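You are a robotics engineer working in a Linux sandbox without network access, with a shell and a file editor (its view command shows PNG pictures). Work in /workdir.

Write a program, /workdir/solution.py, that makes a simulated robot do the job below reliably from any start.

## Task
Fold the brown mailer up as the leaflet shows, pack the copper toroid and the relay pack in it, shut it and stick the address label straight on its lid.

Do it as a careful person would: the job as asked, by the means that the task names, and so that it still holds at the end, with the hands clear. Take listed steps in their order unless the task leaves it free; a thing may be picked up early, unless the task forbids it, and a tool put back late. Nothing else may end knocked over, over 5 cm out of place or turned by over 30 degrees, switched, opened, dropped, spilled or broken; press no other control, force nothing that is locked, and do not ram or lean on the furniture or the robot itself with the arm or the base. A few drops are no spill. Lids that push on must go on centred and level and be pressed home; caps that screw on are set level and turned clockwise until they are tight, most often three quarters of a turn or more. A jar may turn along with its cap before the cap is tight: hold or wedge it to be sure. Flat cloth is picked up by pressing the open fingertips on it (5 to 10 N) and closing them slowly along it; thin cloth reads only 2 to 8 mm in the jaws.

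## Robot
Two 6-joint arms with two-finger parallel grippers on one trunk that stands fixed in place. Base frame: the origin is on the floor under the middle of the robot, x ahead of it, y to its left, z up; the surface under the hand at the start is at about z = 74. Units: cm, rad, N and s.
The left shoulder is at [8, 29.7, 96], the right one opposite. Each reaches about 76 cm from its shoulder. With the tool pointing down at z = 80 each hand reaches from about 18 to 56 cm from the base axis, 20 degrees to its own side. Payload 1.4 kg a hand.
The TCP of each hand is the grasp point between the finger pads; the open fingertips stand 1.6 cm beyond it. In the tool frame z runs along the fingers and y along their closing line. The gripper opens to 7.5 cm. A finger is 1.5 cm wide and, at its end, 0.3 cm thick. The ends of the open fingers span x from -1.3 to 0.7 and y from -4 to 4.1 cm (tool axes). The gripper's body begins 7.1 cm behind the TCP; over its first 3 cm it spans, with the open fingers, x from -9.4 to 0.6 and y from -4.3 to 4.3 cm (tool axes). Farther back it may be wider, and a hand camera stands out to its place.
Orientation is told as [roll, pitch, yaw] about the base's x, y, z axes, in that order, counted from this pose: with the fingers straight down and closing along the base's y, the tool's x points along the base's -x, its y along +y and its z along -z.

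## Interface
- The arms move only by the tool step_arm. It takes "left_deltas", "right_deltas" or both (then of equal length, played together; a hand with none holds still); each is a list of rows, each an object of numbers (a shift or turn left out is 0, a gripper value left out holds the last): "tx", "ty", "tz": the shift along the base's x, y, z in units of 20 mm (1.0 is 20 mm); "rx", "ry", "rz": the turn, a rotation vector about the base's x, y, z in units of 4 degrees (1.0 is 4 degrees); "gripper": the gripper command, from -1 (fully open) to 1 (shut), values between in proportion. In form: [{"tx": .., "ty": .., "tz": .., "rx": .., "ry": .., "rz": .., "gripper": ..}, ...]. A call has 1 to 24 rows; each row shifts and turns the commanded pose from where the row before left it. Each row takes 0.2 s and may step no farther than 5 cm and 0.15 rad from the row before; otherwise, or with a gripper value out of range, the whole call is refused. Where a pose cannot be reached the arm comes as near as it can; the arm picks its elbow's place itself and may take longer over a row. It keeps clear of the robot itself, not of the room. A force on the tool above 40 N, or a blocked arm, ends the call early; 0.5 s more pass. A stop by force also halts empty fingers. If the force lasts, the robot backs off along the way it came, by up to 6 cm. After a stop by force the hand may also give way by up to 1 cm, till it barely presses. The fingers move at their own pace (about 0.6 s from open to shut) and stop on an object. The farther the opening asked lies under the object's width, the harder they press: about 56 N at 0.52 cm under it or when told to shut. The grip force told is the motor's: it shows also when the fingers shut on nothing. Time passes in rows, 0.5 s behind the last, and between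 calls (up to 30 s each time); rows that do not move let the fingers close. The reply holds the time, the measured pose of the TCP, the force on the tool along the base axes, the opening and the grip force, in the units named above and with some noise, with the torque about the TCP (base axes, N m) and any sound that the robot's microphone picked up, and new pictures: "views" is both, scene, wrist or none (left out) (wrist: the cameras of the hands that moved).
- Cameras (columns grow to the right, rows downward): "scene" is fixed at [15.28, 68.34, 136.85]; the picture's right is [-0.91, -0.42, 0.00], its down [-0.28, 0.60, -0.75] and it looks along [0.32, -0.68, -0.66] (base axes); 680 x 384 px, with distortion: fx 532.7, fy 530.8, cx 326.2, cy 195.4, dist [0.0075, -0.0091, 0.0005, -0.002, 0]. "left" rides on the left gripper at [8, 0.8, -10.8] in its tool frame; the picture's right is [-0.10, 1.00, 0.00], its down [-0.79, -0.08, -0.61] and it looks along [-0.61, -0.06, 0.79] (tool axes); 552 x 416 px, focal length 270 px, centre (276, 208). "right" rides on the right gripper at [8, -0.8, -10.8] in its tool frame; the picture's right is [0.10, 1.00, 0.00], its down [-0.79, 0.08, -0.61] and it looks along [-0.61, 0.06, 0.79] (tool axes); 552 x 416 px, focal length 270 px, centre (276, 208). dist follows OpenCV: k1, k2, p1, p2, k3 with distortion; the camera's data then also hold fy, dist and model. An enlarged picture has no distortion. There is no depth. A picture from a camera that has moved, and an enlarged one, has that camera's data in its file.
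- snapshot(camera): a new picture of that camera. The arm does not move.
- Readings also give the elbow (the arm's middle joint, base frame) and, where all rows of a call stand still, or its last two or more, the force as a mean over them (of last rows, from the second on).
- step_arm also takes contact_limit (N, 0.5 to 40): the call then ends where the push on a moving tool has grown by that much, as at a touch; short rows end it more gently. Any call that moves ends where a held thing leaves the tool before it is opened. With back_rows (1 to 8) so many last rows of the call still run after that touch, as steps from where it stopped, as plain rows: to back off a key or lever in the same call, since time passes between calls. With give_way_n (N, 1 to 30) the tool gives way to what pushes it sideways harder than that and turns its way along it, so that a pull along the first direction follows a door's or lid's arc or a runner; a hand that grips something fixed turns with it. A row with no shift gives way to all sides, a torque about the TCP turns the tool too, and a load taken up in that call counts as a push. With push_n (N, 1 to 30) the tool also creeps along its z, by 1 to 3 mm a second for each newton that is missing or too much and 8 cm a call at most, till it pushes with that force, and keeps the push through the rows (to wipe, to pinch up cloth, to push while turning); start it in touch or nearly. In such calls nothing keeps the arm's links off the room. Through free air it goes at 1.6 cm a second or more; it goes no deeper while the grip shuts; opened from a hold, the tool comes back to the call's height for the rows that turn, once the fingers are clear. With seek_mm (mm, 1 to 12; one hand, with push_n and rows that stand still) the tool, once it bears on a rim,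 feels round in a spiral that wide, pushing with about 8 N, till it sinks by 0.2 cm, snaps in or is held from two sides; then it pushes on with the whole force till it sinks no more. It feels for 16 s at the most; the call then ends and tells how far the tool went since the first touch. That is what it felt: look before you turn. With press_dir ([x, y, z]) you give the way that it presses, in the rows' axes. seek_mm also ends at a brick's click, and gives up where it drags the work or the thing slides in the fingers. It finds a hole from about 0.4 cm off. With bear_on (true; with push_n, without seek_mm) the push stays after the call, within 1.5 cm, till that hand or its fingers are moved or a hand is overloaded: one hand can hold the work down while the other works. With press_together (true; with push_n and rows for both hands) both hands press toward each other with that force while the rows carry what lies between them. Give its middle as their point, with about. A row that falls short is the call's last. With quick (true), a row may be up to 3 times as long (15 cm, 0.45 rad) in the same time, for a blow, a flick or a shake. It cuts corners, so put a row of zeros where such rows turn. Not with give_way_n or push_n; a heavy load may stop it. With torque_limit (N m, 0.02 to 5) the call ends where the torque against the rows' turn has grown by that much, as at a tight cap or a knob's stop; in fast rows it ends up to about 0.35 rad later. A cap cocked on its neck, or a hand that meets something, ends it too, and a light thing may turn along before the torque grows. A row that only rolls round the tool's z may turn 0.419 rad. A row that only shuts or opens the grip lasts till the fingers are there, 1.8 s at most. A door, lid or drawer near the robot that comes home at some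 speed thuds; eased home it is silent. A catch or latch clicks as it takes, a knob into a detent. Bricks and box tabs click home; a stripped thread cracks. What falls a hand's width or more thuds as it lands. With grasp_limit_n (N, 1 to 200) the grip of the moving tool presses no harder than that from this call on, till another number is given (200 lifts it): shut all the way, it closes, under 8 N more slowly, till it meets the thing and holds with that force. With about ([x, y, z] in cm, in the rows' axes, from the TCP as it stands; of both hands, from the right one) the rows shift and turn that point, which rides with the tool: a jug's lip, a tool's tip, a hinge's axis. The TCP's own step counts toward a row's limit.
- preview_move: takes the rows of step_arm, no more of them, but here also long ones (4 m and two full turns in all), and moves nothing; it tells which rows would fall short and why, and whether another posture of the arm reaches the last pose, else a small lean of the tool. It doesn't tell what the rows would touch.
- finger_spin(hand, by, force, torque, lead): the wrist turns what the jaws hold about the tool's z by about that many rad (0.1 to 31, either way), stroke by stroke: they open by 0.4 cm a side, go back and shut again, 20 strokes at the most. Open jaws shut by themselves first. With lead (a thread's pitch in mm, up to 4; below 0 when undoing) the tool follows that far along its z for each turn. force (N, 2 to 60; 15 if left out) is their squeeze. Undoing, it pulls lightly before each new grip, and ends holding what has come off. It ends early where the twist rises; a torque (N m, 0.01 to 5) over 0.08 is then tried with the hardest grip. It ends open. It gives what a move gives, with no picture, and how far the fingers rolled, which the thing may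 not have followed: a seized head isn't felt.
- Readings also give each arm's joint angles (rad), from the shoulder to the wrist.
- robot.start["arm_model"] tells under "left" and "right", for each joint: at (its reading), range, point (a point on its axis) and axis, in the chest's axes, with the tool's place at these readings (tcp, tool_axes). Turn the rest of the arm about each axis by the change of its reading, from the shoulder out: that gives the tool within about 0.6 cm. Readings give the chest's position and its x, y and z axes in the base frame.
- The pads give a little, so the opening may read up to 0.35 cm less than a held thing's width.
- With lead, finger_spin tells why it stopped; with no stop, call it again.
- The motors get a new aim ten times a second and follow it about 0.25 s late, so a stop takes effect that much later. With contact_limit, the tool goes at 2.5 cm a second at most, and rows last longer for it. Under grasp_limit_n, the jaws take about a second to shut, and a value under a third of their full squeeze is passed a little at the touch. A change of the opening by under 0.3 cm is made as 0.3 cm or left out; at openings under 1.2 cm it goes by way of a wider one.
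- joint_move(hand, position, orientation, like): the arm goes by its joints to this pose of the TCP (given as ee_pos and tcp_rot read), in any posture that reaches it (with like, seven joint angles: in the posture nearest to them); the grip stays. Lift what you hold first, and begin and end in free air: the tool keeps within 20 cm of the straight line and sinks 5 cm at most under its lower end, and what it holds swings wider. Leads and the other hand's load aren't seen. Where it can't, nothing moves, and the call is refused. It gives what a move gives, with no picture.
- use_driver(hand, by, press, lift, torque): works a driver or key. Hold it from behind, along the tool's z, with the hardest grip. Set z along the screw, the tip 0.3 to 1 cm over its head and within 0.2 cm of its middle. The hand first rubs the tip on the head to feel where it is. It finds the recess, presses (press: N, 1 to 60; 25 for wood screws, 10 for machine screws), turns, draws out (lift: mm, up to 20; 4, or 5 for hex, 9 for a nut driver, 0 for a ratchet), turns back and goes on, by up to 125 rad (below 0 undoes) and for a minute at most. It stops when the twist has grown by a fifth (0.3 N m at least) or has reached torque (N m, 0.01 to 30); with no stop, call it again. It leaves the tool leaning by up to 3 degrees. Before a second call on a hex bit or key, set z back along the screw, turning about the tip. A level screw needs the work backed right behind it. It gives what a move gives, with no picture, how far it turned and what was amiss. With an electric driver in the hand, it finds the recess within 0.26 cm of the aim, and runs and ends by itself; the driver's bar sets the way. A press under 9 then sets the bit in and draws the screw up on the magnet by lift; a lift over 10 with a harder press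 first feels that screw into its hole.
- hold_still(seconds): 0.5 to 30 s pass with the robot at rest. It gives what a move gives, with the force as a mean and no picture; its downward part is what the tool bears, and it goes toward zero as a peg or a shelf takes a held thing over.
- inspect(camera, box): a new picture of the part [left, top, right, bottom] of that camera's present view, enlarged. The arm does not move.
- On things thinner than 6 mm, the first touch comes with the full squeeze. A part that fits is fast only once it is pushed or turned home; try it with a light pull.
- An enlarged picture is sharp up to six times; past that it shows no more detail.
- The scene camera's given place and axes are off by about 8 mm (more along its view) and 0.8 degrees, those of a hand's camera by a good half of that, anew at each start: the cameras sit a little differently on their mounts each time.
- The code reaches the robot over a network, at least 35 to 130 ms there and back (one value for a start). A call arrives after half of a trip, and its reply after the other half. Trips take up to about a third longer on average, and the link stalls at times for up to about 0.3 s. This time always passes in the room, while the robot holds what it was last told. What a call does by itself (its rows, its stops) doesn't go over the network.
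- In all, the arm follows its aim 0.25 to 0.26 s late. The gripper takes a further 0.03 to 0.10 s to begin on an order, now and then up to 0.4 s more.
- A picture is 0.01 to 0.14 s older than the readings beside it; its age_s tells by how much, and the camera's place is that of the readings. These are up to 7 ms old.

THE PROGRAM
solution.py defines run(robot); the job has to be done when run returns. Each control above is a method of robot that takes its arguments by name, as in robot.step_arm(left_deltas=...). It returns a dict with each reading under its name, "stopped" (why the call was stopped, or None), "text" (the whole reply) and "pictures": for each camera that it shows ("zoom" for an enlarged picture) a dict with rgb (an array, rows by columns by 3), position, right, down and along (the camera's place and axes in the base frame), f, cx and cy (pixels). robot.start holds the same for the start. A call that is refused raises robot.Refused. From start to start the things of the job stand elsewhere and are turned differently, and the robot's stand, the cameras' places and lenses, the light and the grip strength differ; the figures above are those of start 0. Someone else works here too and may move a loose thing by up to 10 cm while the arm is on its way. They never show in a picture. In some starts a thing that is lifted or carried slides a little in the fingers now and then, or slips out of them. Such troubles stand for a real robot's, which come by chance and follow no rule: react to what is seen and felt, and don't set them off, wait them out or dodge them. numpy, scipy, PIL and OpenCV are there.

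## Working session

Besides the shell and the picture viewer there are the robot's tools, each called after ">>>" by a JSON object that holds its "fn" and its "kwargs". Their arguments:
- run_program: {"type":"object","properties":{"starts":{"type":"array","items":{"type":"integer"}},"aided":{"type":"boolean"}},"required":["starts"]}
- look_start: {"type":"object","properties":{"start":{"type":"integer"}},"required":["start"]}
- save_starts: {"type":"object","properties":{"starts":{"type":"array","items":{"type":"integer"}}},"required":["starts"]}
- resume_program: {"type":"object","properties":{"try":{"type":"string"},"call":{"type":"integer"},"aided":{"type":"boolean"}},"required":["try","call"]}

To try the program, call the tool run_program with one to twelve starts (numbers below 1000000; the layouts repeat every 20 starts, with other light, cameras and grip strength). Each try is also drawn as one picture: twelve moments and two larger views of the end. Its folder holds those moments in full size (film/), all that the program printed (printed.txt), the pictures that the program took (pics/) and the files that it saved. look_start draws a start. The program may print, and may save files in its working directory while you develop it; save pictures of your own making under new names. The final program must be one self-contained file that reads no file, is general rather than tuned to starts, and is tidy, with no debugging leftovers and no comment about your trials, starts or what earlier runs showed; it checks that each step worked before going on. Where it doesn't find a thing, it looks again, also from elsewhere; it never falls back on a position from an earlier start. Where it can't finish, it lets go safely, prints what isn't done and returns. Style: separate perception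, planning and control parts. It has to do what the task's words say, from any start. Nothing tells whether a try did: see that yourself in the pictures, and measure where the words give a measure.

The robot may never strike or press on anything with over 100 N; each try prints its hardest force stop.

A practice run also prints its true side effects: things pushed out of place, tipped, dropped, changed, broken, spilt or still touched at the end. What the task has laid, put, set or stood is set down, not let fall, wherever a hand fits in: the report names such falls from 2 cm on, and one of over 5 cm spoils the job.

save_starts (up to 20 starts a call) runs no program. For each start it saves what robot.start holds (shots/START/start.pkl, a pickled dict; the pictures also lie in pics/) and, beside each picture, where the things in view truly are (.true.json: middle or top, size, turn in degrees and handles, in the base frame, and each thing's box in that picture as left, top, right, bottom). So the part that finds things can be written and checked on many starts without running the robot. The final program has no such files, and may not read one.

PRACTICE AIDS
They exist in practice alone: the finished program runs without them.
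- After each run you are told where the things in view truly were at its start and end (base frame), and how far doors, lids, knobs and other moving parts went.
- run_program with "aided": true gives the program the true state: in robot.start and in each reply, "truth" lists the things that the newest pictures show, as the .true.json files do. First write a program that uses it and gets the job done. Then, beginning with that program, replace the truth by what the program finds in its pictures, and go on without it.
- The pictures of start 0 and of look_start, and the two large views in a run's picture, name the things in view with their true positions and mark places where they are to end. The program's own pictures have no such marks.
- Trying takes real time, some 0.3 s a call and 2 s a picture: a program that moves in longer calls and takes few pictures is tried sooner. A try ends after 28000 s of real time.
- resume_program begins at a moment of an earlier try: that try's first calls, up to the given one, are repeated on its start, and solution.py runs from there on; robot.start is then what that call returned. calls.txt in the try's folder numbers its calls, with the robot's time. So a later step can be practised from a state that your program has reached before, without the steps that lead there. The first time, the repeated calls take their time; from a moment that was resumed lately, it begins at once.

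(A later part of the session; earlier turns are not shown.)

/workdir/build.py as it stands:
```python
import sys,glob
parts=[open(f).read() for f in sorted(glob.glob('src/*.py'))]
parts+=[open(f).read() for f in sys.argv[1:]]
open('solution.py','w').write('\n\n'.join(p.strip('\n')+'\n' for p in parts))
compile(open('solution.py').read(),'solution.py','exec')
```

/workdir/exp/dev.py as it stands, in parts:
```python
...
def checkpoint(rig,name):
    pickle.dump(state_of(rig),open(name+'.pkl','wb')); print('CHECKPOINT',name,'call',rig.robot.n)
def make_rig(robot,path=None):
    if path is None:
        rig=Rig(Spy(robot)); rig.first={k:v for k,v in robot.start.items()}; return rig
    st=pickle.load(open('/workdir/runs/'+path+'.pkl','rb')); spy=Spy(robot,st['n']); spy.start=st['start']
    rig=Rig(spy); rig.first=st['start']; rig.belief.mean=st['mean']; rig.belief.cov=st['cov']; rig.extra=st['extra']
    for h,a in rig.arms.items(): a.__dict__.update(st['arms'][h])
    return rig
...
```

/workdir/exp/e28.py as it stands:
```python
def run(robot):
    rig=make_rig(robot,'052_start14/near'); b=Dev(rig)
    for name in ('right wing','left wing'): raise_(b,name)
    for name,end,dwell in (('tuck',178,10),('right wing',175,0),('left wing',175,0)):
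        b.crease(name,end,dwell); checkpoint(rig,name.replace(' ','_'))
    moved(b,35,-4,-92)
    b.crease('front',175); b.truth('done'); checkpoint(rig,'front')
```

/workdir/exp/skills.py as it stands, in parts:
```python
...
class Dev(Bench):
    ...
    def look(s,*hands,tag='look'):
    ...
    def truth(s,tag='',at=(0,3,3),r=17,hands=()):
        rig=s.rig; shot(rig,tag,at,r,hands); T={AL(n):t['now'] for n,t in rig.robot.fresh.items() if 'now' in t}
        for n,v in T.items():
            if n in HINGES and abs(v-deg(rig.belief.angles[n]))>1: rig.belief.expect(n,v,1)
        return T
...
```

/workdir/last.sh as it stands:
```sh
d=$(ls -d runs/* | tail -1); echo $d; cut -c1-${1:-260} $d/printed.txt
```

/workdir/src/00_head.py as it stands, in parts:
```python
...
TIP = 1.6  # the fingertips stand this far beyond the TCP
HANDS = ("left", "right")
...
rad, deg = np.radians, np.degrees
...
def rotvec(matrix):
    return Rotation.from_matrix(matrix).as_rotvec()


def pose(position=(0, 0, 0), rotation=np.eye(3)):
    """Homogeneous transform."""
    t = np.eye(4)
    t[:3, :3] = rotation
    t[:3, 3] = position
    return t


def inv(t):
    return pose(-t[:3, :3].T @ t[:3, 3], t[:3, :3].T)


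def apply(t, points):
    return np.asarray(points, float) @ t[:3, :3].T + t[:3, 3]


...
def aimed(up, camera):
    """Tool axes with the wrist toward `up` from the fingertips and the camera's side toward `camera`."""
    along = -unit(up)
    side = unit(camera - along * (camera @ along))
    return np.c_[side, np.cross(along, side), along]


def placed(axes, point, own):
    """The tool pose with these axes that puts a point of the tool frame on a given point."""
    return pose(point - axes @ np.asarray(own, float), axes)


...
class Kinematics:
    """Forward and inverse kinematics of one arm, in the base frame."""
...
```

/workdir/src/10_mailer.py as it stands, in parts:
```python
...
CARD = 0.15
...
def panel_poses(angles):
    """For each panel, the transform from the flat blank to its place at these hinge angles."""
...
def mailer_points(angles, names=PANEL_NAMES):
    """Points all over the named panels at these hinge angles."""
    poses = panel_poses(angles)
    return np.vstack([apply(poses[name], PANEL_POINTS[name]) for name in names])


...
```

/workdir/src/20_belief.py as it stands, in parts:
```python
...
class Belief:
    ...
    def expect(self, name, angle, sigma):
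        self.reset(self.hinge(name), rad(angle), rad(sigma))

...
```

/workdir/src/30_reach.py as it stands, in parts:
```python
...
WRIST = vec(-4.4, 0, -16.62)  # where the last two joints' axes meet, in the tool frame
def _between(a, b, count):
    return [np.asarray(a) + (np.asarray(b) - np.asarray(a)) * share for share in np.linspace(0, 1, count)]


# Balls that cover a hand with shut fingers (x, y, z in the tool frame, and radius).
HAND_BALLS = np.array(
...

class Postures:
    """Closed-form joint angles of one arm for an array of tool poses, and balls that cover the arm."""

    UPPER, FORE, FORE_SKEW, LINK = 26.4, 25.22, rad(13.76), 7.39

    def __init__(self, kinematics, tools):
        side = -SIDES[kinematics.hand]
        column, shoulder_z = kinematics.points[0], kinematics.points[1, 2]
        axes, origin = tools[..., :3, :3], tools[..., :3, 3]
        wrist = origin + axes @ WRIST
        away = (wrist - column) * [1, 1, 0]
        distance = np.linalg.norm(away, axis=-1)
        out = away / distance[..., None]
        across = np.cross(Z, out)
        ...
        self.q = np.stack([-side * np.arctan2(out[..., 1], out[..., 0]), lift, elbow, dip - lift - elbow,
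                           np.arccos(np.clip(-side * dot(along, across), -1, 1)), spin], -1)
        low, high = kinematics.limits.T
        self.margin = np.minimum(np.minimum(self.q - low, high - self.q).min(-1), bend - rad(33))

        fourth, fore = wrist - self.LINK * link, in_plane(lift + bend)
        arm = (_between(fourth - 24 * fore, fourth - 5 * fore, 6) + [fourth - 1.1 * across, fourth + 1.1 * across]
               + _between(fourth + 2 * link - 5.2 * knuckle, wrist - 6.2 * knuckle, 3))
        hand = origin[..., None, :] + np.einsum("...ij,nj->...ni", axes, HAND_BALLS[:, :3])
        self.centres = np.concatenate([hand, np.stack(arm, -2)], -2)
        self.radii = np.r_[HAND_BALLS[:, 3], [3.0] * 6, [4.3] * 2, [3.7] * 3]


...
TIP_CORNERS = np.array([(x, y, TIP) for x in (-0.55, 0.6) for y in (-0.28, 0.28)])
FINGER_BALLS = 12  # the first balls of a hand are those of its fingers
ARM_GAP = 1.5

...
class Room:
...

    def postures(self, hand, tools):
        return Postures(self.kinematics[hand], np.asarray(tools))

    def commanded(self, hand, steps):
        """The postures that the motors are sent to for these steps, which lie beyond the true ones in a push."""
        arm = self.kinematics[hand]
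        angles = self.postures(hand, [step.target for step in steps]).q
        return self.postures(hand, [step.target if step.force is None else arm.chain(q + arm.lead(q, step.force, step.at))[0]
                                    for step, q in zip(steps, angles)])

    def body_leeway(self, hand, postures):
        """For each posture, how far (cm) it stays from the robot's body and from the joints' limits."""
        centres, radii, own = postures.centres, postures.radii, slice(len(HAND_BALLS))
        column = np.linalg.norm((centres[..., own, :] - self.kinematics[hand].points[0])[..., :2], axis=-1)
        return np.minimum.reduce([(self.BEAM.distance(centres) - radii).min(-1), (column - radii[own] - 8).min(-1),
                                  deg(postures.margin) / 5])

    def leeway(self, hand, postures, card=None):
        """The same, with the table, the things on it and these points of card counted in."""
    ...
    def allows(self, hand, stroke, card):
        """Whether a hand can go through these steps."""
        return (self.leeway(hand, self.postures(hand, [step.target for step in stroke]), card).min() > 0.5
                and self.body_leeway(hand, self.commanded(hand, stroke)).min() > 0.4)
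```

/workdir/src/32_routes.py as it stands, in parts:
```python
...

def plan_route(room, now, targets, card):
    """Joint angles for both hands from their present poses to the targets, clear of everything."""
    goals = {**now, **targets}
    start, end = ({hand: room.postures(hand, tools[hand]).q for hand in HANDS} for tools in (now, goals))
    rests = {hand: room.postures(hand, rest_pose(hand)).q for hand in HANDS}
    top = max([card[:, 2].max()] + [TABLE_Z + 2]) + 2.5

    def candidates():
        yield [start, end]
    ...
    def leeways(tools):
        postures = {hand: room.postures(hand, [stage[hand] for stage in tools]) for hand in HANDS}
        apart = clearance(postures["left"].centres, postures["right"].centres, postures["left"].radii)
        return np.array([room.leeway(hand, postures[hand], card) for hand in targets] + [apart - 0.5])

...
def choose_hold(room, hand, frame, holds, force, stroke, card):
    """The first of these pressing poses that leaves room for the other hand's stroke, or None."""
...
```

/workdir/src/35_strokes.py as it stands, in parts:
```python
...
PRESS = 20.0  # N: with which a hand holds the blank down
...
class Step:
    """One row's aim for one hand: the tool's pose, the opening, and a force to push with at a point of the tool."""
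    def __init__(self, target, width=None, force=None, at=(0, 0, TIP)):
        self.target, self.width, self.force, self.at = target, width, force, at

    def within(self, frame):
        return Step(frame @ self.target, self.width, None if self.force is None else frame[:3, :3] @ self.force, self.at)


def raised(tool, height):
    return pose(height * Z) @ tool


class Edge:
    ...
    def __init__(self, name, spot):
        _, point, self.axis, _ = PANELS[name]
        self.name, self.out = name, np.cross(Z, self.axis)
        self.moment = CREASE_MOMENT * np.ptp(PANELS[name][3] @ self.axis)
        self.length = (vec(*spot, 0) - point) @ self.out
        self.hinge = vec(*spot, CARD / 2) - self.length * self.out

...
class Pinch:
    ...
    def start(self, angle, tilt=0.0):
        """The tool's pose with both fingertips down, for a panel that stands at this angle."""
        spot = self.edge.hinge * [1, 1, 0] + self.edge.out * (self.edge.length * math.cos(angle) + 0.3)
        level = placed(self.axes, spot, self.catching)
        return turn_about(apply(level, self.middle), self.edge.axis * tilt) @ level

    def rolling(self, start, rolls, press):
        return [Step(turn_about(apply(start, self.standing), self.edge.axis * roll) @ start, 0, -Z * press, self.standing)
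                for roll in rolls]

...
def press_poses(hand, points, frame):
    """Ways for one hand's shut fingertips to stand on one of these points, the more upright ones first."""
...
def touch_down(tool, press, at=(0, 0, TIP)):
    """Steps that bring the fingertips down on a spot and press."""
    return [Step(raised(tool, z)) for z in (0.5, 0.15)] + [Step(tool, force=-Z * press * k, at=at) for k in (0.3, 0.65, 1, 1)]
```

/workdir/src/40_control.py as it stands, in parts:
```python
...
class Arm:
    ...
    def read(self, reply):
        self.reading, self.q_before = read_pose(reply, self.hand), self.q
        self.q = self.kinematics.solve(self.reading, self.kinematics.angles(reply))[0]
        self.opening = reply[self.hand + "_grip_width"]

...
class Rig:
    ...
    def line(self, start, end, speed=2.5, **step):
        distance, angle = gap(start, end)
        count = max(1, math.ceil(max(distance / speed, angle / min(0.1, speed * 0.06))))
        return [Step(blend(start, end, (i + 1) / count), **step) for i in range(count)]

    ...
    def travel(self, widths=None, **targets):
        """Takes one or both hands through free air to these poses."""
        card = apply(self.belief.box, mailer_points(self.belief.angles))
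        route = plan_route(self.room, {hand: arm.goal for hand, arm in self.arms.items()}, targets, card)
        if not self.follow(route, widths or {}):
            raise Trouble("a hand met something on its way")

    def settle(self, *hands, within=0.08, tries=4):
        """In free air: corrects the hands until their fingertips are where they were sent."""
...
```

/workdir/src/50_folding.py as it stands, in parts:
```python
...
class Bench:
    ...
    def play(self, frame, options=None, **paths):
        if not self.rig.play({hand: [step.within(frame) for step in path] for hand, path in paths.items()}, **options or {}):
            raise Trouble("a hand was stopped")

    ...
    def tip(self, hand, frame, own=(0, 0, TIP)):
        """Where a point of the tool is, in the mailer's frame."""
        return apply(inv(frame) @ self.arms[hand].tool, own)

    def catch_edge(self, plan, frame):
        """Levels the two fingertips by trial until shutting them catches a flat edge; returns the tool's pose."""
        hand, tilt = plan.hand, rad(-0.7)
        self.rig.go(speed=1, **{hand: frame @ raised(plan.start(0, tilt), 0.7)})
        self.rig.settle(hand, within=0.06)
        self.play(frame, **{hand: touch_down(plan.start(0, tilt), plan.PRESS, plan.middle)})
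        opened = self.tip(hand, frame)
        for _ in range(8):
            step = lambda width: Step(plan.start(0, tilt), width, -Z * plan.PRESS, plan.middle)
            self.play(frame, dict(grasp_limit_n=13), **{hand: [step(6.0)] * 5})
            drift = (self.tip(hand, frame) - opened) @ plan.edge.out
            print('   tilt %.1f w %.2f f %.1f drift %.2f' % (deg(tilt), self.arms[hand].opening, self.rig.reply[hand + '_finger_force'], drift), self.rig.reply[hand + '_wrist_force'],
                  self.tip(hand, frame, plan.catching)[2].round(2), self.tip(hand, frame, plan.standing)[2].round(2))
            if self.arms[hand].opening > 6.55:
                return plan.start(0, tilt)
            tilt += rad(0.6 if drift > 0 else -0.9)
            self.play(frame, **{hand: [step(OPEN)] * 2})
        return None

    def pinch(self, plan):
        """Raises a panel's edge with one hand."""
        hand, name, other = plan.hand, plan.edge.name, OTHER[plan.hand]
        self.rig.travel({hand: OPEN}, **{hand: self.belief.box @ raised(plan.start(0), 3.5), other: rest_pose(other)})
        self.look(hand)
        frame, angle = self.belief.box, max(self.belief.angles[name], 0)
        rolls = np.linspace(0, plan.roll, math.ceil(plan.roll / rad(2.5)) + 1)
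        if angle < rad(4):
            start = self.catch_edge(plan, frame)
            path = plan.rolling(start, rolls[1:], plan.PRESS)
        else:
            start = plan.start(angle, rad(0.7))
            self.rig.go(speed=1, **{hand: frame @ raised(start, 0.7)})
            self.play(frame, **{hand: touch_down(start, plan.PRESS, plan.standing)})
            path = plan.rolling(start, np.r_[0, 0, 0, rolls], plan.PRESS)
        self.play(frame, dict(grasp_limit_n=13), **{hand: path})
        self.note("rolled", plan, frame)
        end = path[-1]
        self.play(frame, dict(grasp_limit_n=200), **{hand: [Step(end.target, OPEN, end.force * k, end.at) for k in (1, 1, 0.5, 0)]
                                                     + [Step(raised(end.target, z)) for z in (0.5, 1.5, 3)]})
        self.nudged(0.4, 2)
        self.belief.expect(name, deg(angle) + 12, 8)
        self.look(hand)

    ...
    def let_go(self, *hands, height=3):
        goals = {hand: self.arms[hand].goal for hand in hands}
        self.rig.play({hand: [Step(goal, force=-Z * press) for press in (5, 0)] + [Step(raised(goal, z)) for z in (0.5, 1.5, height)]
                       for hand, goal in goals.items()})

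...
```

>>> {"fn": "resume_program", "kwargs": {"try": "054_start14", "call": 49}}

```text
start 14: the program ran to its end; ended at 87 s after 4 calls; force stops 1, the hardest at 40 N; side effects: order lid is still touched; picture: runs/055_start14/film.png
truly, at the start (base frame, cm): brown mailer middle [38.2, 2.4, 74.1], turned -85.0 degrees; copper toroid middle [48.5, 26.3, 74.8], turned 20.0 degrees; brown mailer inside top [38.6, 2.4, 74.3], turned -85.0 degrees; relay pack middle [32.5, 27.2, 74.8], turned -124.0 degrees; address label middle [57.9, -29.0, 81.6], turned -109.0 degrees; brown mailer left wall top middle [36.9, 17.1, 74.1], turned to -0.0 degrees (shut 90.0, open 0.0); brown mailer left inner wall middle [36.7, 20.1, 74.1], turned to -0.0 degrees (shut 90.0, open 0.0); brown mailer left outer wall middle [37.2, 14.0, 74.1], turned to -0.0 degrees (shut 90.0, open 0.0); brown mailer right front ear middle [32.0, -8.7, 74.1], turned to -0.0 degrees (shut 90.0, open 0.0); brown mailer left front ear middle [30.2, 12.1, 74.1], turned to -0.0 degrees (shut 90.0, open 0.0); brown mailer front wall middle [31.0, 1.7, 74.1], turned to 0.0 degrees (shut 90.0, open 0.0); brown mailer left back ear middle [44.5, 13.4, 74.1], turned to 0.0 degrees (shut 90.0, open 0.0); brown mailer right outer wall middle [39.3, -9.2, 74.1], turned to -0.0 degrees (shut 90.0, open 0.0); brown mailer right wall top middle [39.5, -12.4, 74.1], turned to -0.0 degrees (shut 90.0, open 0.0); brown mailer right inner wall middle [39.8, -15.4, 74.1], turned to -0.0 degrees (shut 90.0, open 0.0); brown mailer left lid wing middle [51.8, 13.3, 74.1], turned to 0.0 degrees (shut 90.0, open 0.0)
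truly, at the end (base frame, cm): brown mailer middle [30.0, -8.4, 74.2], turned -98.0 degrees; copper toroid middle [48.5, 26.3, 74.8], turned 20.0 degrees; brown mailer inside top [30.4, -8.5, 74.3], turned -98.0 degrees; relay pack middle [32.5, 27.2, 74.8], turned -124.0 degrees; brown mailer right lid wing middle [43.0, -20.1, 74.2], turned to 0.2 degrees (shut 90.0, open 0.0); brown mailer right back ear middle [35.7, -19.8, 74.2], turned to 0.2 degrees (shut 90.0, open 0.0); brown mailer lid middle [44.4, -10.5, 74.1], turned to 0.0 degrees (shut 90.0, open 0.0); brown mailer tuck flap middle [51.2, -11.4, 74.2], turned to 0.1 degrees (shut 90.0, open 0.0); brown mailer back wall middle [37.3, -9.5, 74.2], turned to -0.1 degrees (shut 90.0, open 0.0); brown mailer right outer wall middle [28.4, -20.0, 74.2], turned to 0.1 degrees (shut 90.0, open 0.0); brown mailer right wall top middle [28.0, -23.1, 74.2], turned to 0.3 degrees (shut 90.0, open 0.0); brown mailer right inner wall middle [27.5, -26.1, 74.2], turned to -0.0 degrees (shut 90.0, open 0.0); brown mailer left lid wing middle [45.7, -0.9, 74.2], turned to 0.0 degrees (shut 90.0, open 0.0); brown mailer left back ear middle [38.6, 0.9, 74.2], turned to 0.2 degrees (shut 90.0, open 0.0); brown mailer right front ear middle [21.4, -17.8, 74.2], turned to 0.1 degrees (shut 90.0, open 0.0); label feeder middle [63.3, -30.9, 77.7], turned -109.0 degrees
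truly, parts that move: brown mailer left wall top turns from 90 (shut) to 0 (open) degrees: -0 at the start, -0 to 0.3 on the way, 0.3 at the end; brown mailer left inner wall turns from 90 (shut) to 0 (open) degrees: -0 at the start, -0 to -0 on the way, -0 at the end; brown mailer left outer wall turns from 90 (shut) to 0 (open) degrees: -0 at the start, -0 to -0 on the way, 0 at the end; brown mailer right front ear turns from 90 (shut) to 0 (open) degrees: -0 at the start, -0 to 0.1 on the way, 0.1 at the end; brown mailer left front ear turns from 90 (shut) to 0 (open) degrees: -0 at the start, -0 to 0.1 on the way, 0.1 at the end; brown mailer front wall turns from 90 (shut) to 0 (open) degrees: 0 at the start, 0 to 0 on the way, 0 at the end; brown mailer left back ear turns from 90 (shut) to 0 (open) degrees: 0 at the start, 0 to 0.2 on the way, 0.2 at the end; brown mailer right outer wall turns from 90 (shut) to 0 (open) degrees: -0 at the start, -0 to 0.1 on the way, 0.1 at the end
time: 82.8
left_ee_pos: [36.58, 30.13, 93.91]
left_tcp_rot: [0.079, -0.215, -0.281]
left_wrist_force: [-0.4, -1.1, -2.6]
left_moment: [-0.08, -0.08, 0.04]
left_grip_width: 0.0
left_finger_force: 44.2
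left_joint angles: [0.044, 0.093, 0.0, 1.88, 0.944, 1.597, -0.232]
left_elbow: [10.4, 29.8, 122.29]
right_ee_pos: [43.63, -19.46, 75.22]
right_tcp_rot: [0.049, -0.002, -0.178]
right_wrist_force: [-0.6, -1.8, 29.1]
right_moment: [-0.12, 0.17, -0.11]
right_grip_width: 7.48
right_finger_force: 0.1
right_joint angles: [0.211, 0.848, 0.0, 1.564, 0.71, 1.525, 0.389]
right_elbow: [27.32, -25.4, 113.49]
right joints allow a turn about the tool's z of: [1.745, -2.443]
chest position: [-0.05, 0.02, 96.01]
chest axes: [[1.0, 0.0, 0.0004], [0.0, 1.0, -0.0002], [-0.0004, 0.0002, 1.0]]
[-1.6, -0.9, 29.5] [-0.02, 0.09, -0.12] None
[-1.4, -2.3, 30.2] [0.03, 0.08, -0.11] None
[-0.5, -1.0, 29.0] None
[0.4, 0.0, 4.0] stopped in row 1 (right hand): the force on the tool passed its limit at 40 N (the readings are from after the stop); the commanded pose is now the measured one 7.22
```

```bash
cd /workdir && python3 - <<'EOF'
s=open('src/50_folding.py').read()
s=s.replace('''        self.play(frame, **{hand: touch_down(plan.start(0, tilt), plan.PRESS, plan.middle)})
        opened = self.tip(hand, frame)
        for _ in range(8):
            step = lambda width: Step(plan.start(0, tilt), width, -Z * plan.PRESS, plan.middle)
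''','''        press = self.stand_on(plan, frame, plan.start(0, tilt), plan.middle)
        opened = self.tip(hand, frame)
        for _ in range(8):
            step = lambda width: Step(plan.start(0, tilt), width, -Z * press, plan.middle)
''')
s=s.replace('''                return plan.start(0, tilt)
''','''                break
''').replace('''        return None

    def pinch''','''        return plan.start(0, tilt), press

    def pinch''')
s=s.replace('''    def catch_edge''','''    def stand_on(self, plan, frame, start, at):
        """Touches down gently; returns the press to ask for so that the force read comes to the plan's."""
        gentle = plan.PRESS - 7
        self.play(frame, **{plan.hand: touch_down(start, gentle, at)})
        return float(np.clip(plan.PRESS + gentle - self.rig.reply[plan.hand + "_wrist_force"][2], gentle, plan.PRESS + 2))

    def catch_edge''')
s=s.replace('''            start = self.catch_edge(plan, frame)
            path = plan.rolling(start, rolls[1:], plan.PRESS)
''','''            start, press = self.catch_edge(plan, frame)
            path = plan.rolling(start, rolls[1:], press + 2)
''').replace('''            self.play(frame, **{hand: touch_down(start, plan.PRESS, plan.standing)})
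            path = plan.rolling(start, np.r_[0, 0, 0, rolls], plan.PRESS)
''','''            press = self.stand_on(plan, frame, start, plan.standing)
            path = plan.rolling(start, [0, 0, 0], press) + plan.rolling(start, rolls, press + 2)
''')
open('src/50_folding.py','w').write(s)
EOF
python3 build.py exp/dev.py exp/skills.py exp/e28.py
```

```text
(no output)
```

>>> {"fn": "resume_program", "kwargs": {"try": "052_start14", "call": 41, "aided": true}}

```text
start 14: the program ran to its end; ended at 281 s after 152 calls; force stops 0; side effects: none; picture: runs/056_start14/film.png
truly, at the start (base frame, cm): brown mailer middle [38.2, 2.4, 74.1], turned -85.0 degrees; copper toroid middle [48.5, 26.3, 74.8], turned 20.0 degrees; brown mailer inside top [38.6, 2.4, 74.3], turned -85.0 degrees; relay pack middle [32.5, 27.2, 74.8], turned -124.0 degrees; address label middle [57.9, -29.0, 81.6], turned -109.0 degrees; brown mailer left wall top middle [36.9, 17.1, 74.1], turned to -0.0 degrees (shut 90.0, open 0.0); brown mailer left inner wall middle [36.7, 20.1, 74.1], turned to -0.0 degrees (shut 90.0, open 0.0); brown mailer left outer wall middle [37.2, 14.0, 74.1], turned to -0.0 degrees (shut 90.0, open 0.0); brown mailer right front ear middle [32.0, -8.7, 74.1], turned to -0.0 degrees (shut 90.0, open 0.0); brown mailer left front ear middle [30.2, 12.1, 74.1], turned to -0.0 degrees (shut 90.0, open 0.0); brown mailer front wall middle [31.0, 1.7, 74.1], turned to 0.0 degrees (shut 90.0, open 0.0); brown mailer left back ear middle [44.5, 13.4, 74.1], turned to 0.0 degrees (shut 90.0, open 0.0); brown mailer right outer wall middle [39.3, -9.2, 74.1], turned to -0.0 degrees (shut 90.0, open 0.0); brown mailer right wall top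 middle [39.5, -12.4, 74.1], turned to -0.0 degrees (shut 90.0, open 0.0); brown mailer right inner wall middle [39.8, -15.4, 74.1], turned to -0.0 degrees (shut 90.0, open 0.0); brown mailer left lid wing middle [51.8, 13.3, 74.1], turned to 0.0 degrees (shut 90.0, open 0.0)
truly, at the end (base frame, cm): brown mailer middle [34.7, -4.7, 74.2], turned -93.0 degrees; copper toroid middle [48.5, 26.3, 74.8], turned 20.0 degrees; brown mailer inside top [35.1, -4.7, 74.3], turned -93.0 degrees; relay pack middle [32.5, 27.2, 74.8], turned -124.0 degrees; address label middle [57.9, -29.0, 81.6], turned -109.0 degrees; brown mailer back wall middle [42.1, -5.1, 74.2], turned to 0.1 degrees (shut 90.0, open 0.0); brown mailer front wall middle [29.5, -4.4, 76.8], turned to 74.5 degrees (shut 90.0, open 0.0); brown mailer left front ear middle [29.8, 6.0, 76.6], turned to -7.3 degrees (shut 90.0, open 0.0); brown mailer right back ear middle [41.3, -15.5, 74.2], turned to 0.7 degrees (shut 90.0, open 0.0); brown mailer right outer wall middle [34.1, -16.3, 74.2], turned to 0.1 degrees (shut 90.0, open 0.0); brown mailer lid middle [49.3, -5.5, 74.2], turned to -0.0 degrees (shut 90.0, open 0.0); brown mailer right lid wing middle [48.8, -13.2, 76.2], turned to 91.1 degrees (shut 90.0, open 0.0); brown mailer left outer wall middle [35.4, 6.9, 74.2], turned to 0.1 degrees (shut 90.0, open 0.0); brown mailer right wall top middle [33.9, -19.5, 74.2], turned to 0.7 degrees (shut 90.0, open 0.0); brown mailer left back ear middle [42.5, 5.3, 74.2], turned to 0.6 degrees (shut 90.0, open 0.0); brown mailer left wall top middle [35.6, 10.1, 74.2], turned to 0.4 degrees (shut 90.0, open 0.0)
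truly, parts that move: brown mailer left wall top turns from 90 (shut) to 0 (open) degrees: -0 at the start, -0 to 0.5 on the way, 0.4 at the end; brown mailer left inner wall turns from 90 (shut) to 0 (open) degrees: -0 at the start, -0.1 to -0 on the way, -0.1 at the end; brown mailer left outer wall turns from 90 (shut) to 0 (open) degrees: -0 at the start, -0.1 to 0.8 on the way, 0.1 at the end; brown mailer right front ear turns from 90 (shut) to 0 (open) degrees: -0 at the start, -18.1 to 0.1 on the way, -7.3 at the end; brown mailer left front ear turns from 90 (shut) to 0 (open) degrees: -0 at the start, -18.1 to 0.2 on the way, -7.3 at the end; brown mailer front wall turns from 90 (shut) to 0 (open) degrees: 0 at the start, 0 to 143.8 on the way, 74.5 at the end; brown mailer left back ear turns from 90 (shut) to 0 (open) degrees: 0 at the start, 0 to 0.6 on the way, 0.6 at the end; brown mailer right outer wall turns from 90 (shut) to 0 (open) degrees: -0 at the start, -0 to 0.4 on the way, 0.1 at the end
: 98.6, 'lg': 18.2, 'tuck': 65.3}
   at 123.0 lag 0.10359683684111953 -0.22309610768704546 {'rg': 124.6, 'lg': 18.2, 'tuck': 65.3}
   at 175.0 lag 0.4873353070094 0.11451890746542626 {'rg': 172.0, 'tuck': 65.3, 'lg': 18.2}
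   folded right wing right true 172.0 w 0.0 roll 0.0 up [ 0.09 -0.21  0.97] hold [-1.6  11.54  0.27]
14 look n 86 box 27.01 -7.41 -106.5 true [26.9, -7.3, 74.2] -107.0 0 lg=18/17 rbe=0/0 rg=91/90 tuck=65/65 t 206.0
CHECKPOINT right_wing call 135
   at 60.0 lag 0.791216500235123 -0.4414006569467528 {'lg': 45.1, 'rg': 91.4, 'tuck': 65.2}
   at 96.0 lag -0.24030519538157424 0.26757442068915527 {'lg': 97.9, 'rg': 91.3, 'tuck': 65.2}
   at 123.0 lag -0.00694594554545791 0.15610515421514215 {'lg': 121.3, 'rg': 91.3, 'tuck': 65.2}
   at 175.0 lag 0.3996096631322059 0.10675386533264497 {'lg': 172.0, 'rg': 91.3, 'tuck': 65.2}
   folded left wing left true 172.0 w 0.0 roll 0.0 up [-0.08 -0.37  0.92] hold [ 1.69 12.49  0.48]
15 look n 109 box 27.16 -7.30 -106.5 true [27.0, -7.3, 74.2] -107.0 0 lg=91/91 rbe=0/0 rg=91/90 tuck=65/65 t 222.2
CHECKPOINT left_wing call 150
16 look n 260 box 34.76 -4.45 -93.9 true [34.8, -4.5, 74.2] -94.0 0 rbe=0/0 rt=0/0 t 232.9
17 look n 40 box 34.78 -4.47 -93.8 true [34.8, -4.5, 74.2] -94.0 0 rbe=0/0 rt=0/0 t 235.6
   tilt -0.7 w 6.96 f 12.4 drift 0.08 [-1.0, -0.5, 23.2] -0.17 0.06
   rolled front left true 12.8 w 2.06 roll 33.0 up [-0.   -0.02  1.  ] hold None
18 look n 17 box 34.65 -4.71 -94.4 true [34.2, -4.6, 74.2] -93.0 0 front=12/15 rbe=0/0 rt=0/0 t 252.2
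19 look n 18 box 34.16 -4.59 -93.1 true [34.2, -4.6, 74.2] -93.0 0 front=12/12 rbe=0/0 rt=0/0 t 254.4
   rolled front left true 44.2 w 5.42 roll 33.0 up [-0.   -0.02  1.  ] hold None
20 look n 14 box 34.66 -4.86 -92.4 true [34.7, -4.7, 74.2] -93.0 0 front=18/18 lo=0/0 rbe=0/0 rt=0/0 t 264.4
   at 60.0 lag 0.2258452804722122 -0.25768789056023733 {'front': 50.4, 'rg': 91.1}
   at 96.0 lag -0.2233403679573529 0.2993056276391295 {'front': 94.2, 'rg': 91.1}
   at 123.0 lag 0.6807501237141844 0.20103029136955053 {'front': 107.8, 'rg': 91.1}
   at 175.0 lag 0.9360682834610915 1.7180076351447524 {'front': 143.4, 'lfe': -17.1, 'rfe': -17.1, 'rg': 91.1}
   folded front left true 143.8 w 0.0 roll 0.0 up [-0.21  0.    0.98] hold [1.75 3.19 0.32]
21 look n 124 box 34.76 -4.61 -93.3 true [34.7, -4.7, 74.2] -93.0 0 front=74/74 lfe=-7/-6 rbe=0/0 rfe=-7/-7 rt=0/0 rg=91/90 t 280.5
22 done [34.7, -4.7, 74.2] -93.0 0 fw=74 lfe=-7 rbe=0 rfe=-7 rlw=91 rwt=0
CHECKPOINT front call 193
```

```bash
cd /workdir && ./last.sh 130 | head -36
```

```text
runs/056_start14
1 look n 64 box 29.79 -8.40 -98.1 true [30.0, -8.4, 74.1] -98.0 0  t 75.7
   tilt -0.7 w 6.99 f 11.6 drift -0.01 [0.0, -1.6, 24.0] -0.19 0.02
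   rolled right wing right true 16.1 w 3.86 roll 33.0 up [ 0.02 -0.    1.  ] hold None
2 look n 42 box 29.67 -8.37 -96.9 true [30.0, -8.3, 74.2] -97.0 0 rg=16/15 t 90.9
3 look n 47 box 29.65 -8.37 -97.0 true [30.0, -8.3, 74.2] -97.0 0 rg=16/15 t 92.8
   rolled right wing right true 61.4 w 5.08 roll 33.0 up [ 0.02 -0.    1.  ] hold None
4 look n 34 box 29.44 -8.01 -96.1 true [29.7, -8.0, 74.2] -96.0 0 rg=27/27 t 102.6
5 look n 64 box 29.53 -7.97 -96.6 true [29.7, -8.0, 74.2] -96.0 0 rg=27/27 t 104.4
   tilt -0.7 w 6.70 f 8.3 drift -0.07 [3.0, 3.1, 23.8] -0.53 -0.18
   rolled left wing right true 12.2 w 4.41 roll 33.0 up [-0.02 -0.14  0.99] hold None
6 look n 48 box 29.10 -8.56 -98.7 true [29.4, -8.6, 74.2] -98.0 0 lg=12/11 rg=27/27 t 119.0
7 look n 56 box 29.34 -8.37 -98.6 true [29.4, -8.6, 74.2] -98.0 0 lg=12/11 rg=27/27 t 120.9
   rolled left wing right true 45.9 w 4.21 roll 33.0 up [-0.02 -0.14  0.99] hold None
8 look n 48 box 28.81 -9.07 -100.2 true [29.0, -9.2, 74.2] -100.0 0 lg=18/17 rg=27/27 t 130.7
9 look n 78 box 28.84 -9.12 -100.2 true [29.0, -9.2, 74.2] -100.0 0 lg=18/17 rg=27/27 t 134.6
   tilt -0.7 w 6.99 f 13.5 drift -0.12 [-2.3, -1.5, 22.8] -0.32 0.02
   rolled tuck right true 14.0 w 4.58 roll 33.0 up [-0.    0.02  1.  ] hold None
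10 look n 81 box 28.42 -8.97 -100.0 true [28.6, -9.0, 74.2] -100.0 0 lg=18/17 rg=27/27 tuck=14/13 t 149.6
11 look n 81 box 28.51 -8.92 -100.1 true [28.6, -9.0, 74.2] -100.0 0 lg=18/17 rg=27/27 tuck=14/13 t 151.5
   rolled tuck right true 44.5 w 4.58 roll 33.0 up [-0.    0.02  1.  ] hold None
12 look n 73 box 27.37 -8.64 -100.8 true [27.6, -8.6, 74.2] -101.0 0 lg=18/17 rg=27/27 tuck=19/18 t 161.3
   at 60.0 lag -0.48733577006476736 -0.6639781219245662 {'tuck': 52.5, 'lg': 18.2, 'rg': 27.7}
   at 96.0 lag -0.1909539895562986 -0.28607380661553217 {'tuck': 88.4, 'lg': 18.2, 'rg': 27.7}
   at 123.0 lag 0.5454529748392503 -0.08915634850478327 {'tuck': 100.9, 'lg': 18.2, 'rg': 27.7}
   at 178.0 lag 2.6758189046691765 0.08176744758609855 {'tuck': 111.0, 'lg': 18.2, 'rg': 27.7}
   folded tuck right true 111.3 w 0.0 roll 0.0 up [0.21 0.   0.98] hold [-5.21 12.29  0.36]
13 look n 119 box 27.20 -7.61 -105.9 true [27.0, -7.3, 74.2] -107.0 0 lg=18/17 rbe=0/0 rg=27/27 tuck=65/65 t 188.7
CHECKPOINT tuck call 120
   at 60.0 lag -0.3442454781957114 0.09365905486453308 {'rg': 64.5, 'lg': 18.2, 'tuck': 65.3}
   at 96.0 lag -0.18237612905545397 -0.023919572520987753 {'rg': 98.6, 'lg': 18.2, 'tuck': 65.3}
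   at 123.0 lag 0.10359683684111953 -0.22309610768704546 {'rg': 124.6, 'lg': 18.2, 'tuck': 65.3}
   at 175.0 lag 0.4873353070094 0.11451890746542626 {'rg': 172.0, 'tuck': 65.3, 'lg': 18.2}
   folded right wing right true 172.0 w 0.0 roll 0.0 up [ 0.09 -0.21  0.97] hold [-1.6  11.54  0.27]
14 look n 86 box 27.01 -7.41 -106.5 true [26.9, -7.3, 74.2] -107.0 0 lg=18/17 rbe=0/0 rg=91/90 tuck=65/65 t 206.0
CHECKPOINT right_wing call 135
```

```bash
cd /workdir && cat > exp/e32.py <<'EOF'
def run(robot):
    rig=make_rig(robot,'056_start14/front'); b=Dev(rig); F=rig.belief.box; A0=dict(rig.belief.angles)
    hand='right'; holder='left'
    grip=apply(panel_poses(A0)['right wing'],(7.7+2.1,15.2,CARD/2))
    T0=placed(aimed(Z-Y*math.tan(rad(12)),-Y),grip,(0,0,TIP))
    def ang(tb): return {**A0,'back':rad(tb),'lid':rad(min(0,23-tb))}
    def step(tb,k=1):
        P=panel_poses(ang(tb)); T=P['lid']@T0
        if tb<23: at=apply(P['lid'],(7.7,15.2,2)); f=12/10.5
        else: at=apply(P['back'],(7.7,7.4,0)); f=20/5.62
        return Step(T,0,P['back'][:3,2]*f*k,apply(inv(T),at))
    stroke=[step(t) for t in (0,23,60,100,143)]
    print(rig.room.allows(hand,[s.within(F) for s in stroke],None))
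    card=np.vstack([apply(F,p[p[:,2]>.6]) for p in (mailer_points(ang(t)) for t in (0,60,100,125,143))])
    hold=choose_hold(rig.room,holder,F,press_poses(holder,[(-3,-1.5),(-5,-1.5),(-5,-2.5),(-7,-2.5)],F),-Z*PRESS,stroke,card); print('hold',apply(hold,(0,0,TIP)),-hold[:3,2])
    rig.travel({hand:2.5,holder:0},**{hand:F@T0@pose((0,0,-4.5)),holder:F@raised(hold,2)}); b.look(hand); F=rig.belief.box
    b.play(F,**{hand:rig.line(T0@pose((0,0,-4.5)),T0,1.2)+[Step(T0)]*2}); rig.settle(hand,within=.1)
    b.play(F,dict(grasp_limit_n=200),**{hand:[Step(T0,0)]*5,holder:touch_down(hold,PRESS)}); print('w',rig.arms[hand].opening)
    for seg in (np.arange(3,24,3),np.arange(26,60,4),np.arange(64,100,6),np.arange(106,146,6)):
        b.play(F,**{hand:[step(t) for t in seg]}); e=inv(F)@rig.arms[hand].tool; g=step(seg[-1]).target
        print(seg[-1],'lag',e[:3,3]-g[:3,3],deg(rotvec(e[:3,:3]@g[:3,:3].T)),rig.reply[hand+'_wrist_force']); b.truth('z')
    robot=rig.robot; robot.hold_still(seconds=8); b.truth('held')
    back=lambda tb,tl: Step(panel_poses({**A0,'back':rad(tb),'lid':rad(tl)})['lid']@T0,0)
    b.play(F,**{hand:[back(143-57*s,-120+55*s) for s in np.linspace(.1,1,10)]}); T=back(86,-65).target
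    b.play(F,**{hand:[Step(T,3)]*3+rig.line(T,T@pose((0,0,-5)),1.5)}); b.let_go(holder)
    rig.belief.expect('back',86,5); rig.belief.expect('lid',-65,8); b.truth('free'); b.look(*HANDS); checkpoint(rig,'z')
EOF
python3 build.py exp/dev.py exp/skills.py exp/e32.py
```

```text
(no output)
```

>>> {"fn": "resume_program", "kwargs": {"try": "056_start14", "call": 193, "aided": true}}

```text
start 14: the program ran to its end; ended at 316 s after 24 calls; force stops 0; side effects: order front is still touched; picture: runs/057_start14/film.png
truly, at the start (base frame, cm): brown mailer middle [38.2, 2.4, 74.1], turned -85.0 degrees; copper toroid middle [48.5, 26.3, 74.8], turned 20.0 degrees; brown mailer inside top [38.6, 2.4, 74.3], turned -85.0 degrees; relay pack middle [32.5, 27.2, 74.8], turned -124.0 degrees; address label middle [57.9, -29.0, 81.6], turned -109.0 degrees; brown mailer left wall top middle [36.9, 17.1, 74.1], turned to -0.0 degrees (shut 90.0, open 0.0); brown mailer left inner wall middle [36.7, 20.1, 74.1], turned to -0.0 degrees (shut 90.0, open 0.0); brown mailer left outer wall middle [37.2, 14.0, 74.1], turned to -0.0 degrees (shut 90.0, open 0.0); brown mailer right front ear middle [32.0, -8.7, 74.1], turned to -0.0 degrees (shut 90.0, open 0.0); brown mailer left front ear middle [30.2, 12.1, 74.1], turned to -0.0 degrees (shut 90.0, open 0.0); brown mailer front wall middle [31.0, 1.7, 74.1], turned to 0.0 degrees (shut 90.0, open 0.0); brown mailer left back ear middle [44.5, 13.4, 74.1], turned to 0.0 degrees (shut 90.0, open 0.0); brown mailer right outer wall middle [39.3, -9.2, 74.1], turned to -0.0 degrees (shut 90.0, open 0.0); brown mailer right wall top middle [39.5, -12.4, 74.1], turned to -0.0 degrees (shut 90.0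, open 0.0); brown mailer right inner wall middle [39.8, -15.4, 74.1], turned to -0.0 degrees (shut 90.0, open 0.0); brown mailer left lid wing middle [51.8, 13.3, 74.1], turned to 0.0 degrees (shut 90.0, open 0.0)
truly, at the end (base frame, cm): brown mailer middle [34.1, -5.0, 75.0], turned -98.0 degrees; copper toroid middle [48.5, 26.3, 74.8], turned 20.0 degrees; brown mailer inside top [34.5, -5.0, 75.1], turned -98.0 degrees; relay pack middle [32.5, 27.2, 74.8], turned -124.0 degrees; address label middle [57.9, -29.0, 81.6], turned -109.0 degrees; brown mailer front wall middle [29.0, -4.3, 78.6], turned to 64.2 degrees (shut 90.0, open 0.0); brown mailer left front ear middle [30.2, 6.1, 78.4], turned to -7.2 degrees (shut 90.0, open 0.0); brown mailer left outer wall middle [35.7, 6.6, 75.1], turned to 0.8 degrees (shut 90.0, open 0.0); brown mailer back wall middle [41.2, -6.0, 74.9], turned to 26.4 degrees (shut 90.0, open 0.0); brown mailer left back ear middle [42.5, 4.4, 74.9], turned to 0.6 degrees (shut 90.0, open 0.0); brown mailer left wall top middle [36.1, 9.7, 75.1], turned to 0.4 degrees (shut 90.0, open 0.0); brown mailer right lid wing middle [47.0, -14.5, 78.0], turned to 90.6 degrees (shut 90.0, open 0.0); brown mailer right front ear middle [27.3, -14.6, 78.4], turned to -7.2 degrees (shut 90.0, open 0.0); brown mailer right back ear middle [39.6, -16.3, 74.9], turned to 0.7 degrees (shut 90.0, open 0.0); brown mailer left inner wall middle [36.6, 12.7, 75.2], turned to -0.1 degrees (shut 90.0, open 0.0); brown mailer right outer wall middle [32.5, -16.5, 75.0], turned to 0.2 degrees (shut 90.0, open 0.0)
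truly, parts that move: brown mailer left wall top turns from 90 (shut) to 0 (open) degrees: -0 at the start, -0 to 0.5 on the way, 0.4 at the end; brown mailer left inner wall turns from 90 (shut) to 0 (open) degrees: -0 at the start, -0.1 to -0 on the way, -0.1 at the end; brown mailer left outer wall turns from 90 (shut) to 0 (open) degrees: -0 at the start, -0.1 to 1.6 on the way, 0.8 at the end; brown mailer right front ear turns from 90 (shut) to 0 (open) degrees: -0 at the start, -18.1 to 0.1 on the way, -7.2 at the end; brown mailer left front ear turns from 90 (shut) to 0 (open) degrees: -0 at the start, -18.1 to 0.2 on the way, -7.2 at the end; brown mailer front wall turns from 90 (shut) to 0 (open) degrees: 0 at the start, 0 to 143.8 on the way, 64.2 at the end; brown mailer left back ear turns from 90 (shut) to 0 (open) degrees: 0 at the start, 0 to 0.6 on the way, 0.6 at the end; brown mailer right outer wall turns from 90 (shut) to 0 (open) degrees: -0 at the start, -0 to 0.4 on the way, 0.2 at the end
True
hold [-2.5  -1.35  0.56] [-0.51 -0.39  0.77]
1 look n 59 box 34.77 -4.69 -93.2 true [34.7, -4.7, 74.2] -93.0 0 front=71/71 lfe=-7/-6 rbe=0/0 rfe=-7/-7 rg=91/90 tuck=64/65 t 283.9
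w 0.2
21 lag [-0.06  0.26 -0.35] [-0.3   0.09 -0.06] [8.3, 2.2, -4.6]
2 z [34.7, -4.5, 74.1] -93.0 0 bw=15 fw=66 lfe=-7 lid=5 rbe=0 rfe=-7 rlw=89 tf=64
58 lag [ 0.64  0.55 -0.66] [ 0.45 -0.57 -2.26] [10.8, 0.7, -8.2]
3 z [34.3, -4.8, 74.5] -96.0 4 bw=31 fw=66 lfe=-7 low=1 lid=-12 rbe=0 rfe=-7 rlw=90 tf=64
94 lag [ 1.3   1.29 -0.31] [ 1.85 -1.18 -4.95] [13.7, -1.0, -5.0]
4 z [33.7, -5.0, 74.4] -99.0 3 bw=48 fw=66 lfe=-7 low=1 lid=-22 rbe=0 rfe=-7 rlw=90 tf=64
142 lag [1.39 3.55 1.93] [ 8.06 -1.09 -6.36] [8.9, -6.2, 6.6]
5 z [33.5, -5.0, 74.1] -101.0 0 bw=58 fw=64 lfe=-7 low=1 lid=-23 rbe=0 rfe=-7 rlw=90 tf=64
6 held [33.5, -5.0, 74.1] -101.0 0 bw=58 fw=64 lfe=-7 low=1 lid=-22 rbe=0 rfe=-7 rlw=90 tf=64
7 free [34.1, -5.0, 75.1] -98.0 12 bw=26 fw=64 lfe=-7 low=0 rbe=0 rfe=-7 rlw=90
8 look n 14 box 34.71 -4.73 -93.2 true [34.1, -5.0, 75.0] -98.0 11 back=26/24 front=64/64 lfe=-7/-6 lo=0/1 rbe=0/0 rfe=-7/-7 rg=90/90 t 315.5
CHECKPOINT z call 217
```

```bash
cd /workdir
mkdir -p old && cp -r src old/src_a && python3 - <<'EOF'
s=open('src/30_reach.py').read()
a=s.index('# Balls that cover a hand'); b=s.index('class Postures')
s=s[:a]+'''def finger_section(back):
    """A finger's extent along the tool's x, and its thickness, so far behind its tip."""
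    return -0.55 - 0.87 * back, 0.6, np.interp(back, [0, 2.6, 7], [0.28, 0.65, 2.1])


def _finger_balls():
    balls = []
    for back in (0.3, 1.1, 2.1, 3.3, 4.7, 6.2, 7.7):
        low, high, thickness = finger_section(back)
        radius = max(thickness / 2, 0.3)
        balls += [(x, thickness / 2, TIP - back, radius)
                  for x in np.linspace(low + radius, high - radius, 2 + int((high - low) / 2.2))]
    return np.vstack([np.array(balls) * [1, side, 1, 1] for side in (-1, 1)])


# Balls that cover a hand with shut fingers (x, y, z in the tool frame, and radius); the fingers' come first.
FINGER_BALLS = len(_finger_balls())
HAND_BALLS = np.vstack(
    [_finger_balls()] + [(x, y, -8.2, 1.0) for x in (-8.6, -5.9, -3.2, -0.4) for y in (-3.5, -1.2, 1.2, 3.5)]
    + [(-4.4, 0, -12.5, 3.3), (*WRIST, 4.0)] + _between((1.5, 0, -11.7, 0.9), (8.7, 0, -11.7, 1.7), 4))
JAW_SIDES = np.sign(HAND_BALLS[:, 1]) * (np.arange(len(HAND_BALLS)) < FINGER_BALLS)


'''+s[b:]
s=s.replace("def __init__(self, kinematics, tools):","def __init__(self, kinematics, tools, widths=0.0):")
s=s.replace('''        hand = origin[..., None, :] + np.einsum("...ij,nj->...ni", axes, HAND_BALLS[:, :3])
''','''        own = HAND_BALLS[:, :3] + (np.asarray(widths)[..., None] / 2 * JAW_SIDES)[..., None] * Y
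        hand = origin[..., None, :] + own @ np.swapaxes(axes, -1, -2)
''')
s=s.replace("FINGER_BALLS = 12  # the first balls of a hand are those of its fingers\n","")
s=s.replace('''    def postures(self, hand, tools):
        return Postures(self.kinematics[hand], np.asarray(tools))
''','''    def postures(self, hand, tools, widths=0.0):
        return Postures(self.kinematics[hand], np.asarray(tools), widths)
''')
s=s.replace('''                                    for step, q in zip(steps, angles)])''','''                                    for step, q in zip(steps, angles)], [step.width or 0 for step in steps])''')
s=s.replace('''        return (self.leeway(hand, self.postures(hand, [step.target for step in stroke]), card).min() > 0.5
                and self.body_leeway(hand, self.commanded(hand, stroke)).min() > 0.4)''','''        postures = self.postures(hand, [step.target for step in stroke], [step.width or 0 for step in stroke])
        return self.leeway(hand, postures, card).min() > 0.4 and self.body_leeway(hand, self.commanded(hand, stroke)).min() > 0.4''')
open('src/30_reach.py','w').write(s)

s=open('src/32_routes.py').read()
s=s.replace("def plan_route(room, now, targets, card):","def plan_route(room, now, targets, widths, card):")
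s=s.replace("room.postures(hand, [stage[hand] for stage in tools]) for hand in HANDS}","room.postures(hand, [stage[hand] for stage in tools], widths[hand]) for hand in HANDS}")
open('src/32_routes.py','w').write(s)
s=open('src/40_control.py').read()
s=s.replace('''        route = plan_route(self.room, {hand: arm.goal for hand, arm in self.arms.items()}, targets, card)''','''        jaws = {hand: (widths or {}).get(hand, arm.width) for hand, arm in self.arms.items()}
        route = plan_route(self.room, {hand: arm.goal for hand, arm in self.arms.items()}, targets, jaws, card)''')
open('src/40_control.py','w').write(s)
EOF
sed -n 1,20p src/35_strokes.py; python3 - <<'EOF'
import pickle,glob,numpy as np
for f in sorted(glob.glob('/workdir/src/*.py')): exec(open(f).read())
st=pickle.load(open('/workdir/shots/14/start.pkl','rb')); k=Kinematics(st,'right'); print(deg(k.limits).round(),k.points.round(1),len(HAND_BALLS))
EOF
```

```text
# ---------------------------------------------------------------- planning: strokes, in the mailer's frame

OPEN = 7.5
CREASE_MOMENT = 0.7  # N cm, for each cm of crease
PRESS = 20.0  # N: with which a hand holds the blank down
FACE_SLOPE = rad(8)  # of the fingers' outer faces


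class Step:
    """One row's aim for one hand: the tool's pose, the opening, and a force to push with at a point of the tool."""

    def __init__(self, target, width=None, force=None, at=(0, 0, TIP)):
        self.target, self.width, self.force, self.at = target, width, force, at

    def within(self, frame):
        return Step(frame @ self.target, self.width, None if self.force is None else frame[:3, :3] @ self.force, self.at)


def raised(tool, height):
    return pose(height * Z) @ tool
[[-148.  173.]
 [ -88.  118.]
 [   2.  175.]
 [ -88.   88.]
 [   2.  178.]
 [-118.  118.]] [[  6.  -30.   91.9]
 [  7.4 -28.6  96. ]
 [ 13.1 -23.  121.2]
 [ 31.   -5.3 119.4]
 [ 33.9  -2.5 112. ]
 [ 31.1  -5.3 108.4]] 68
```

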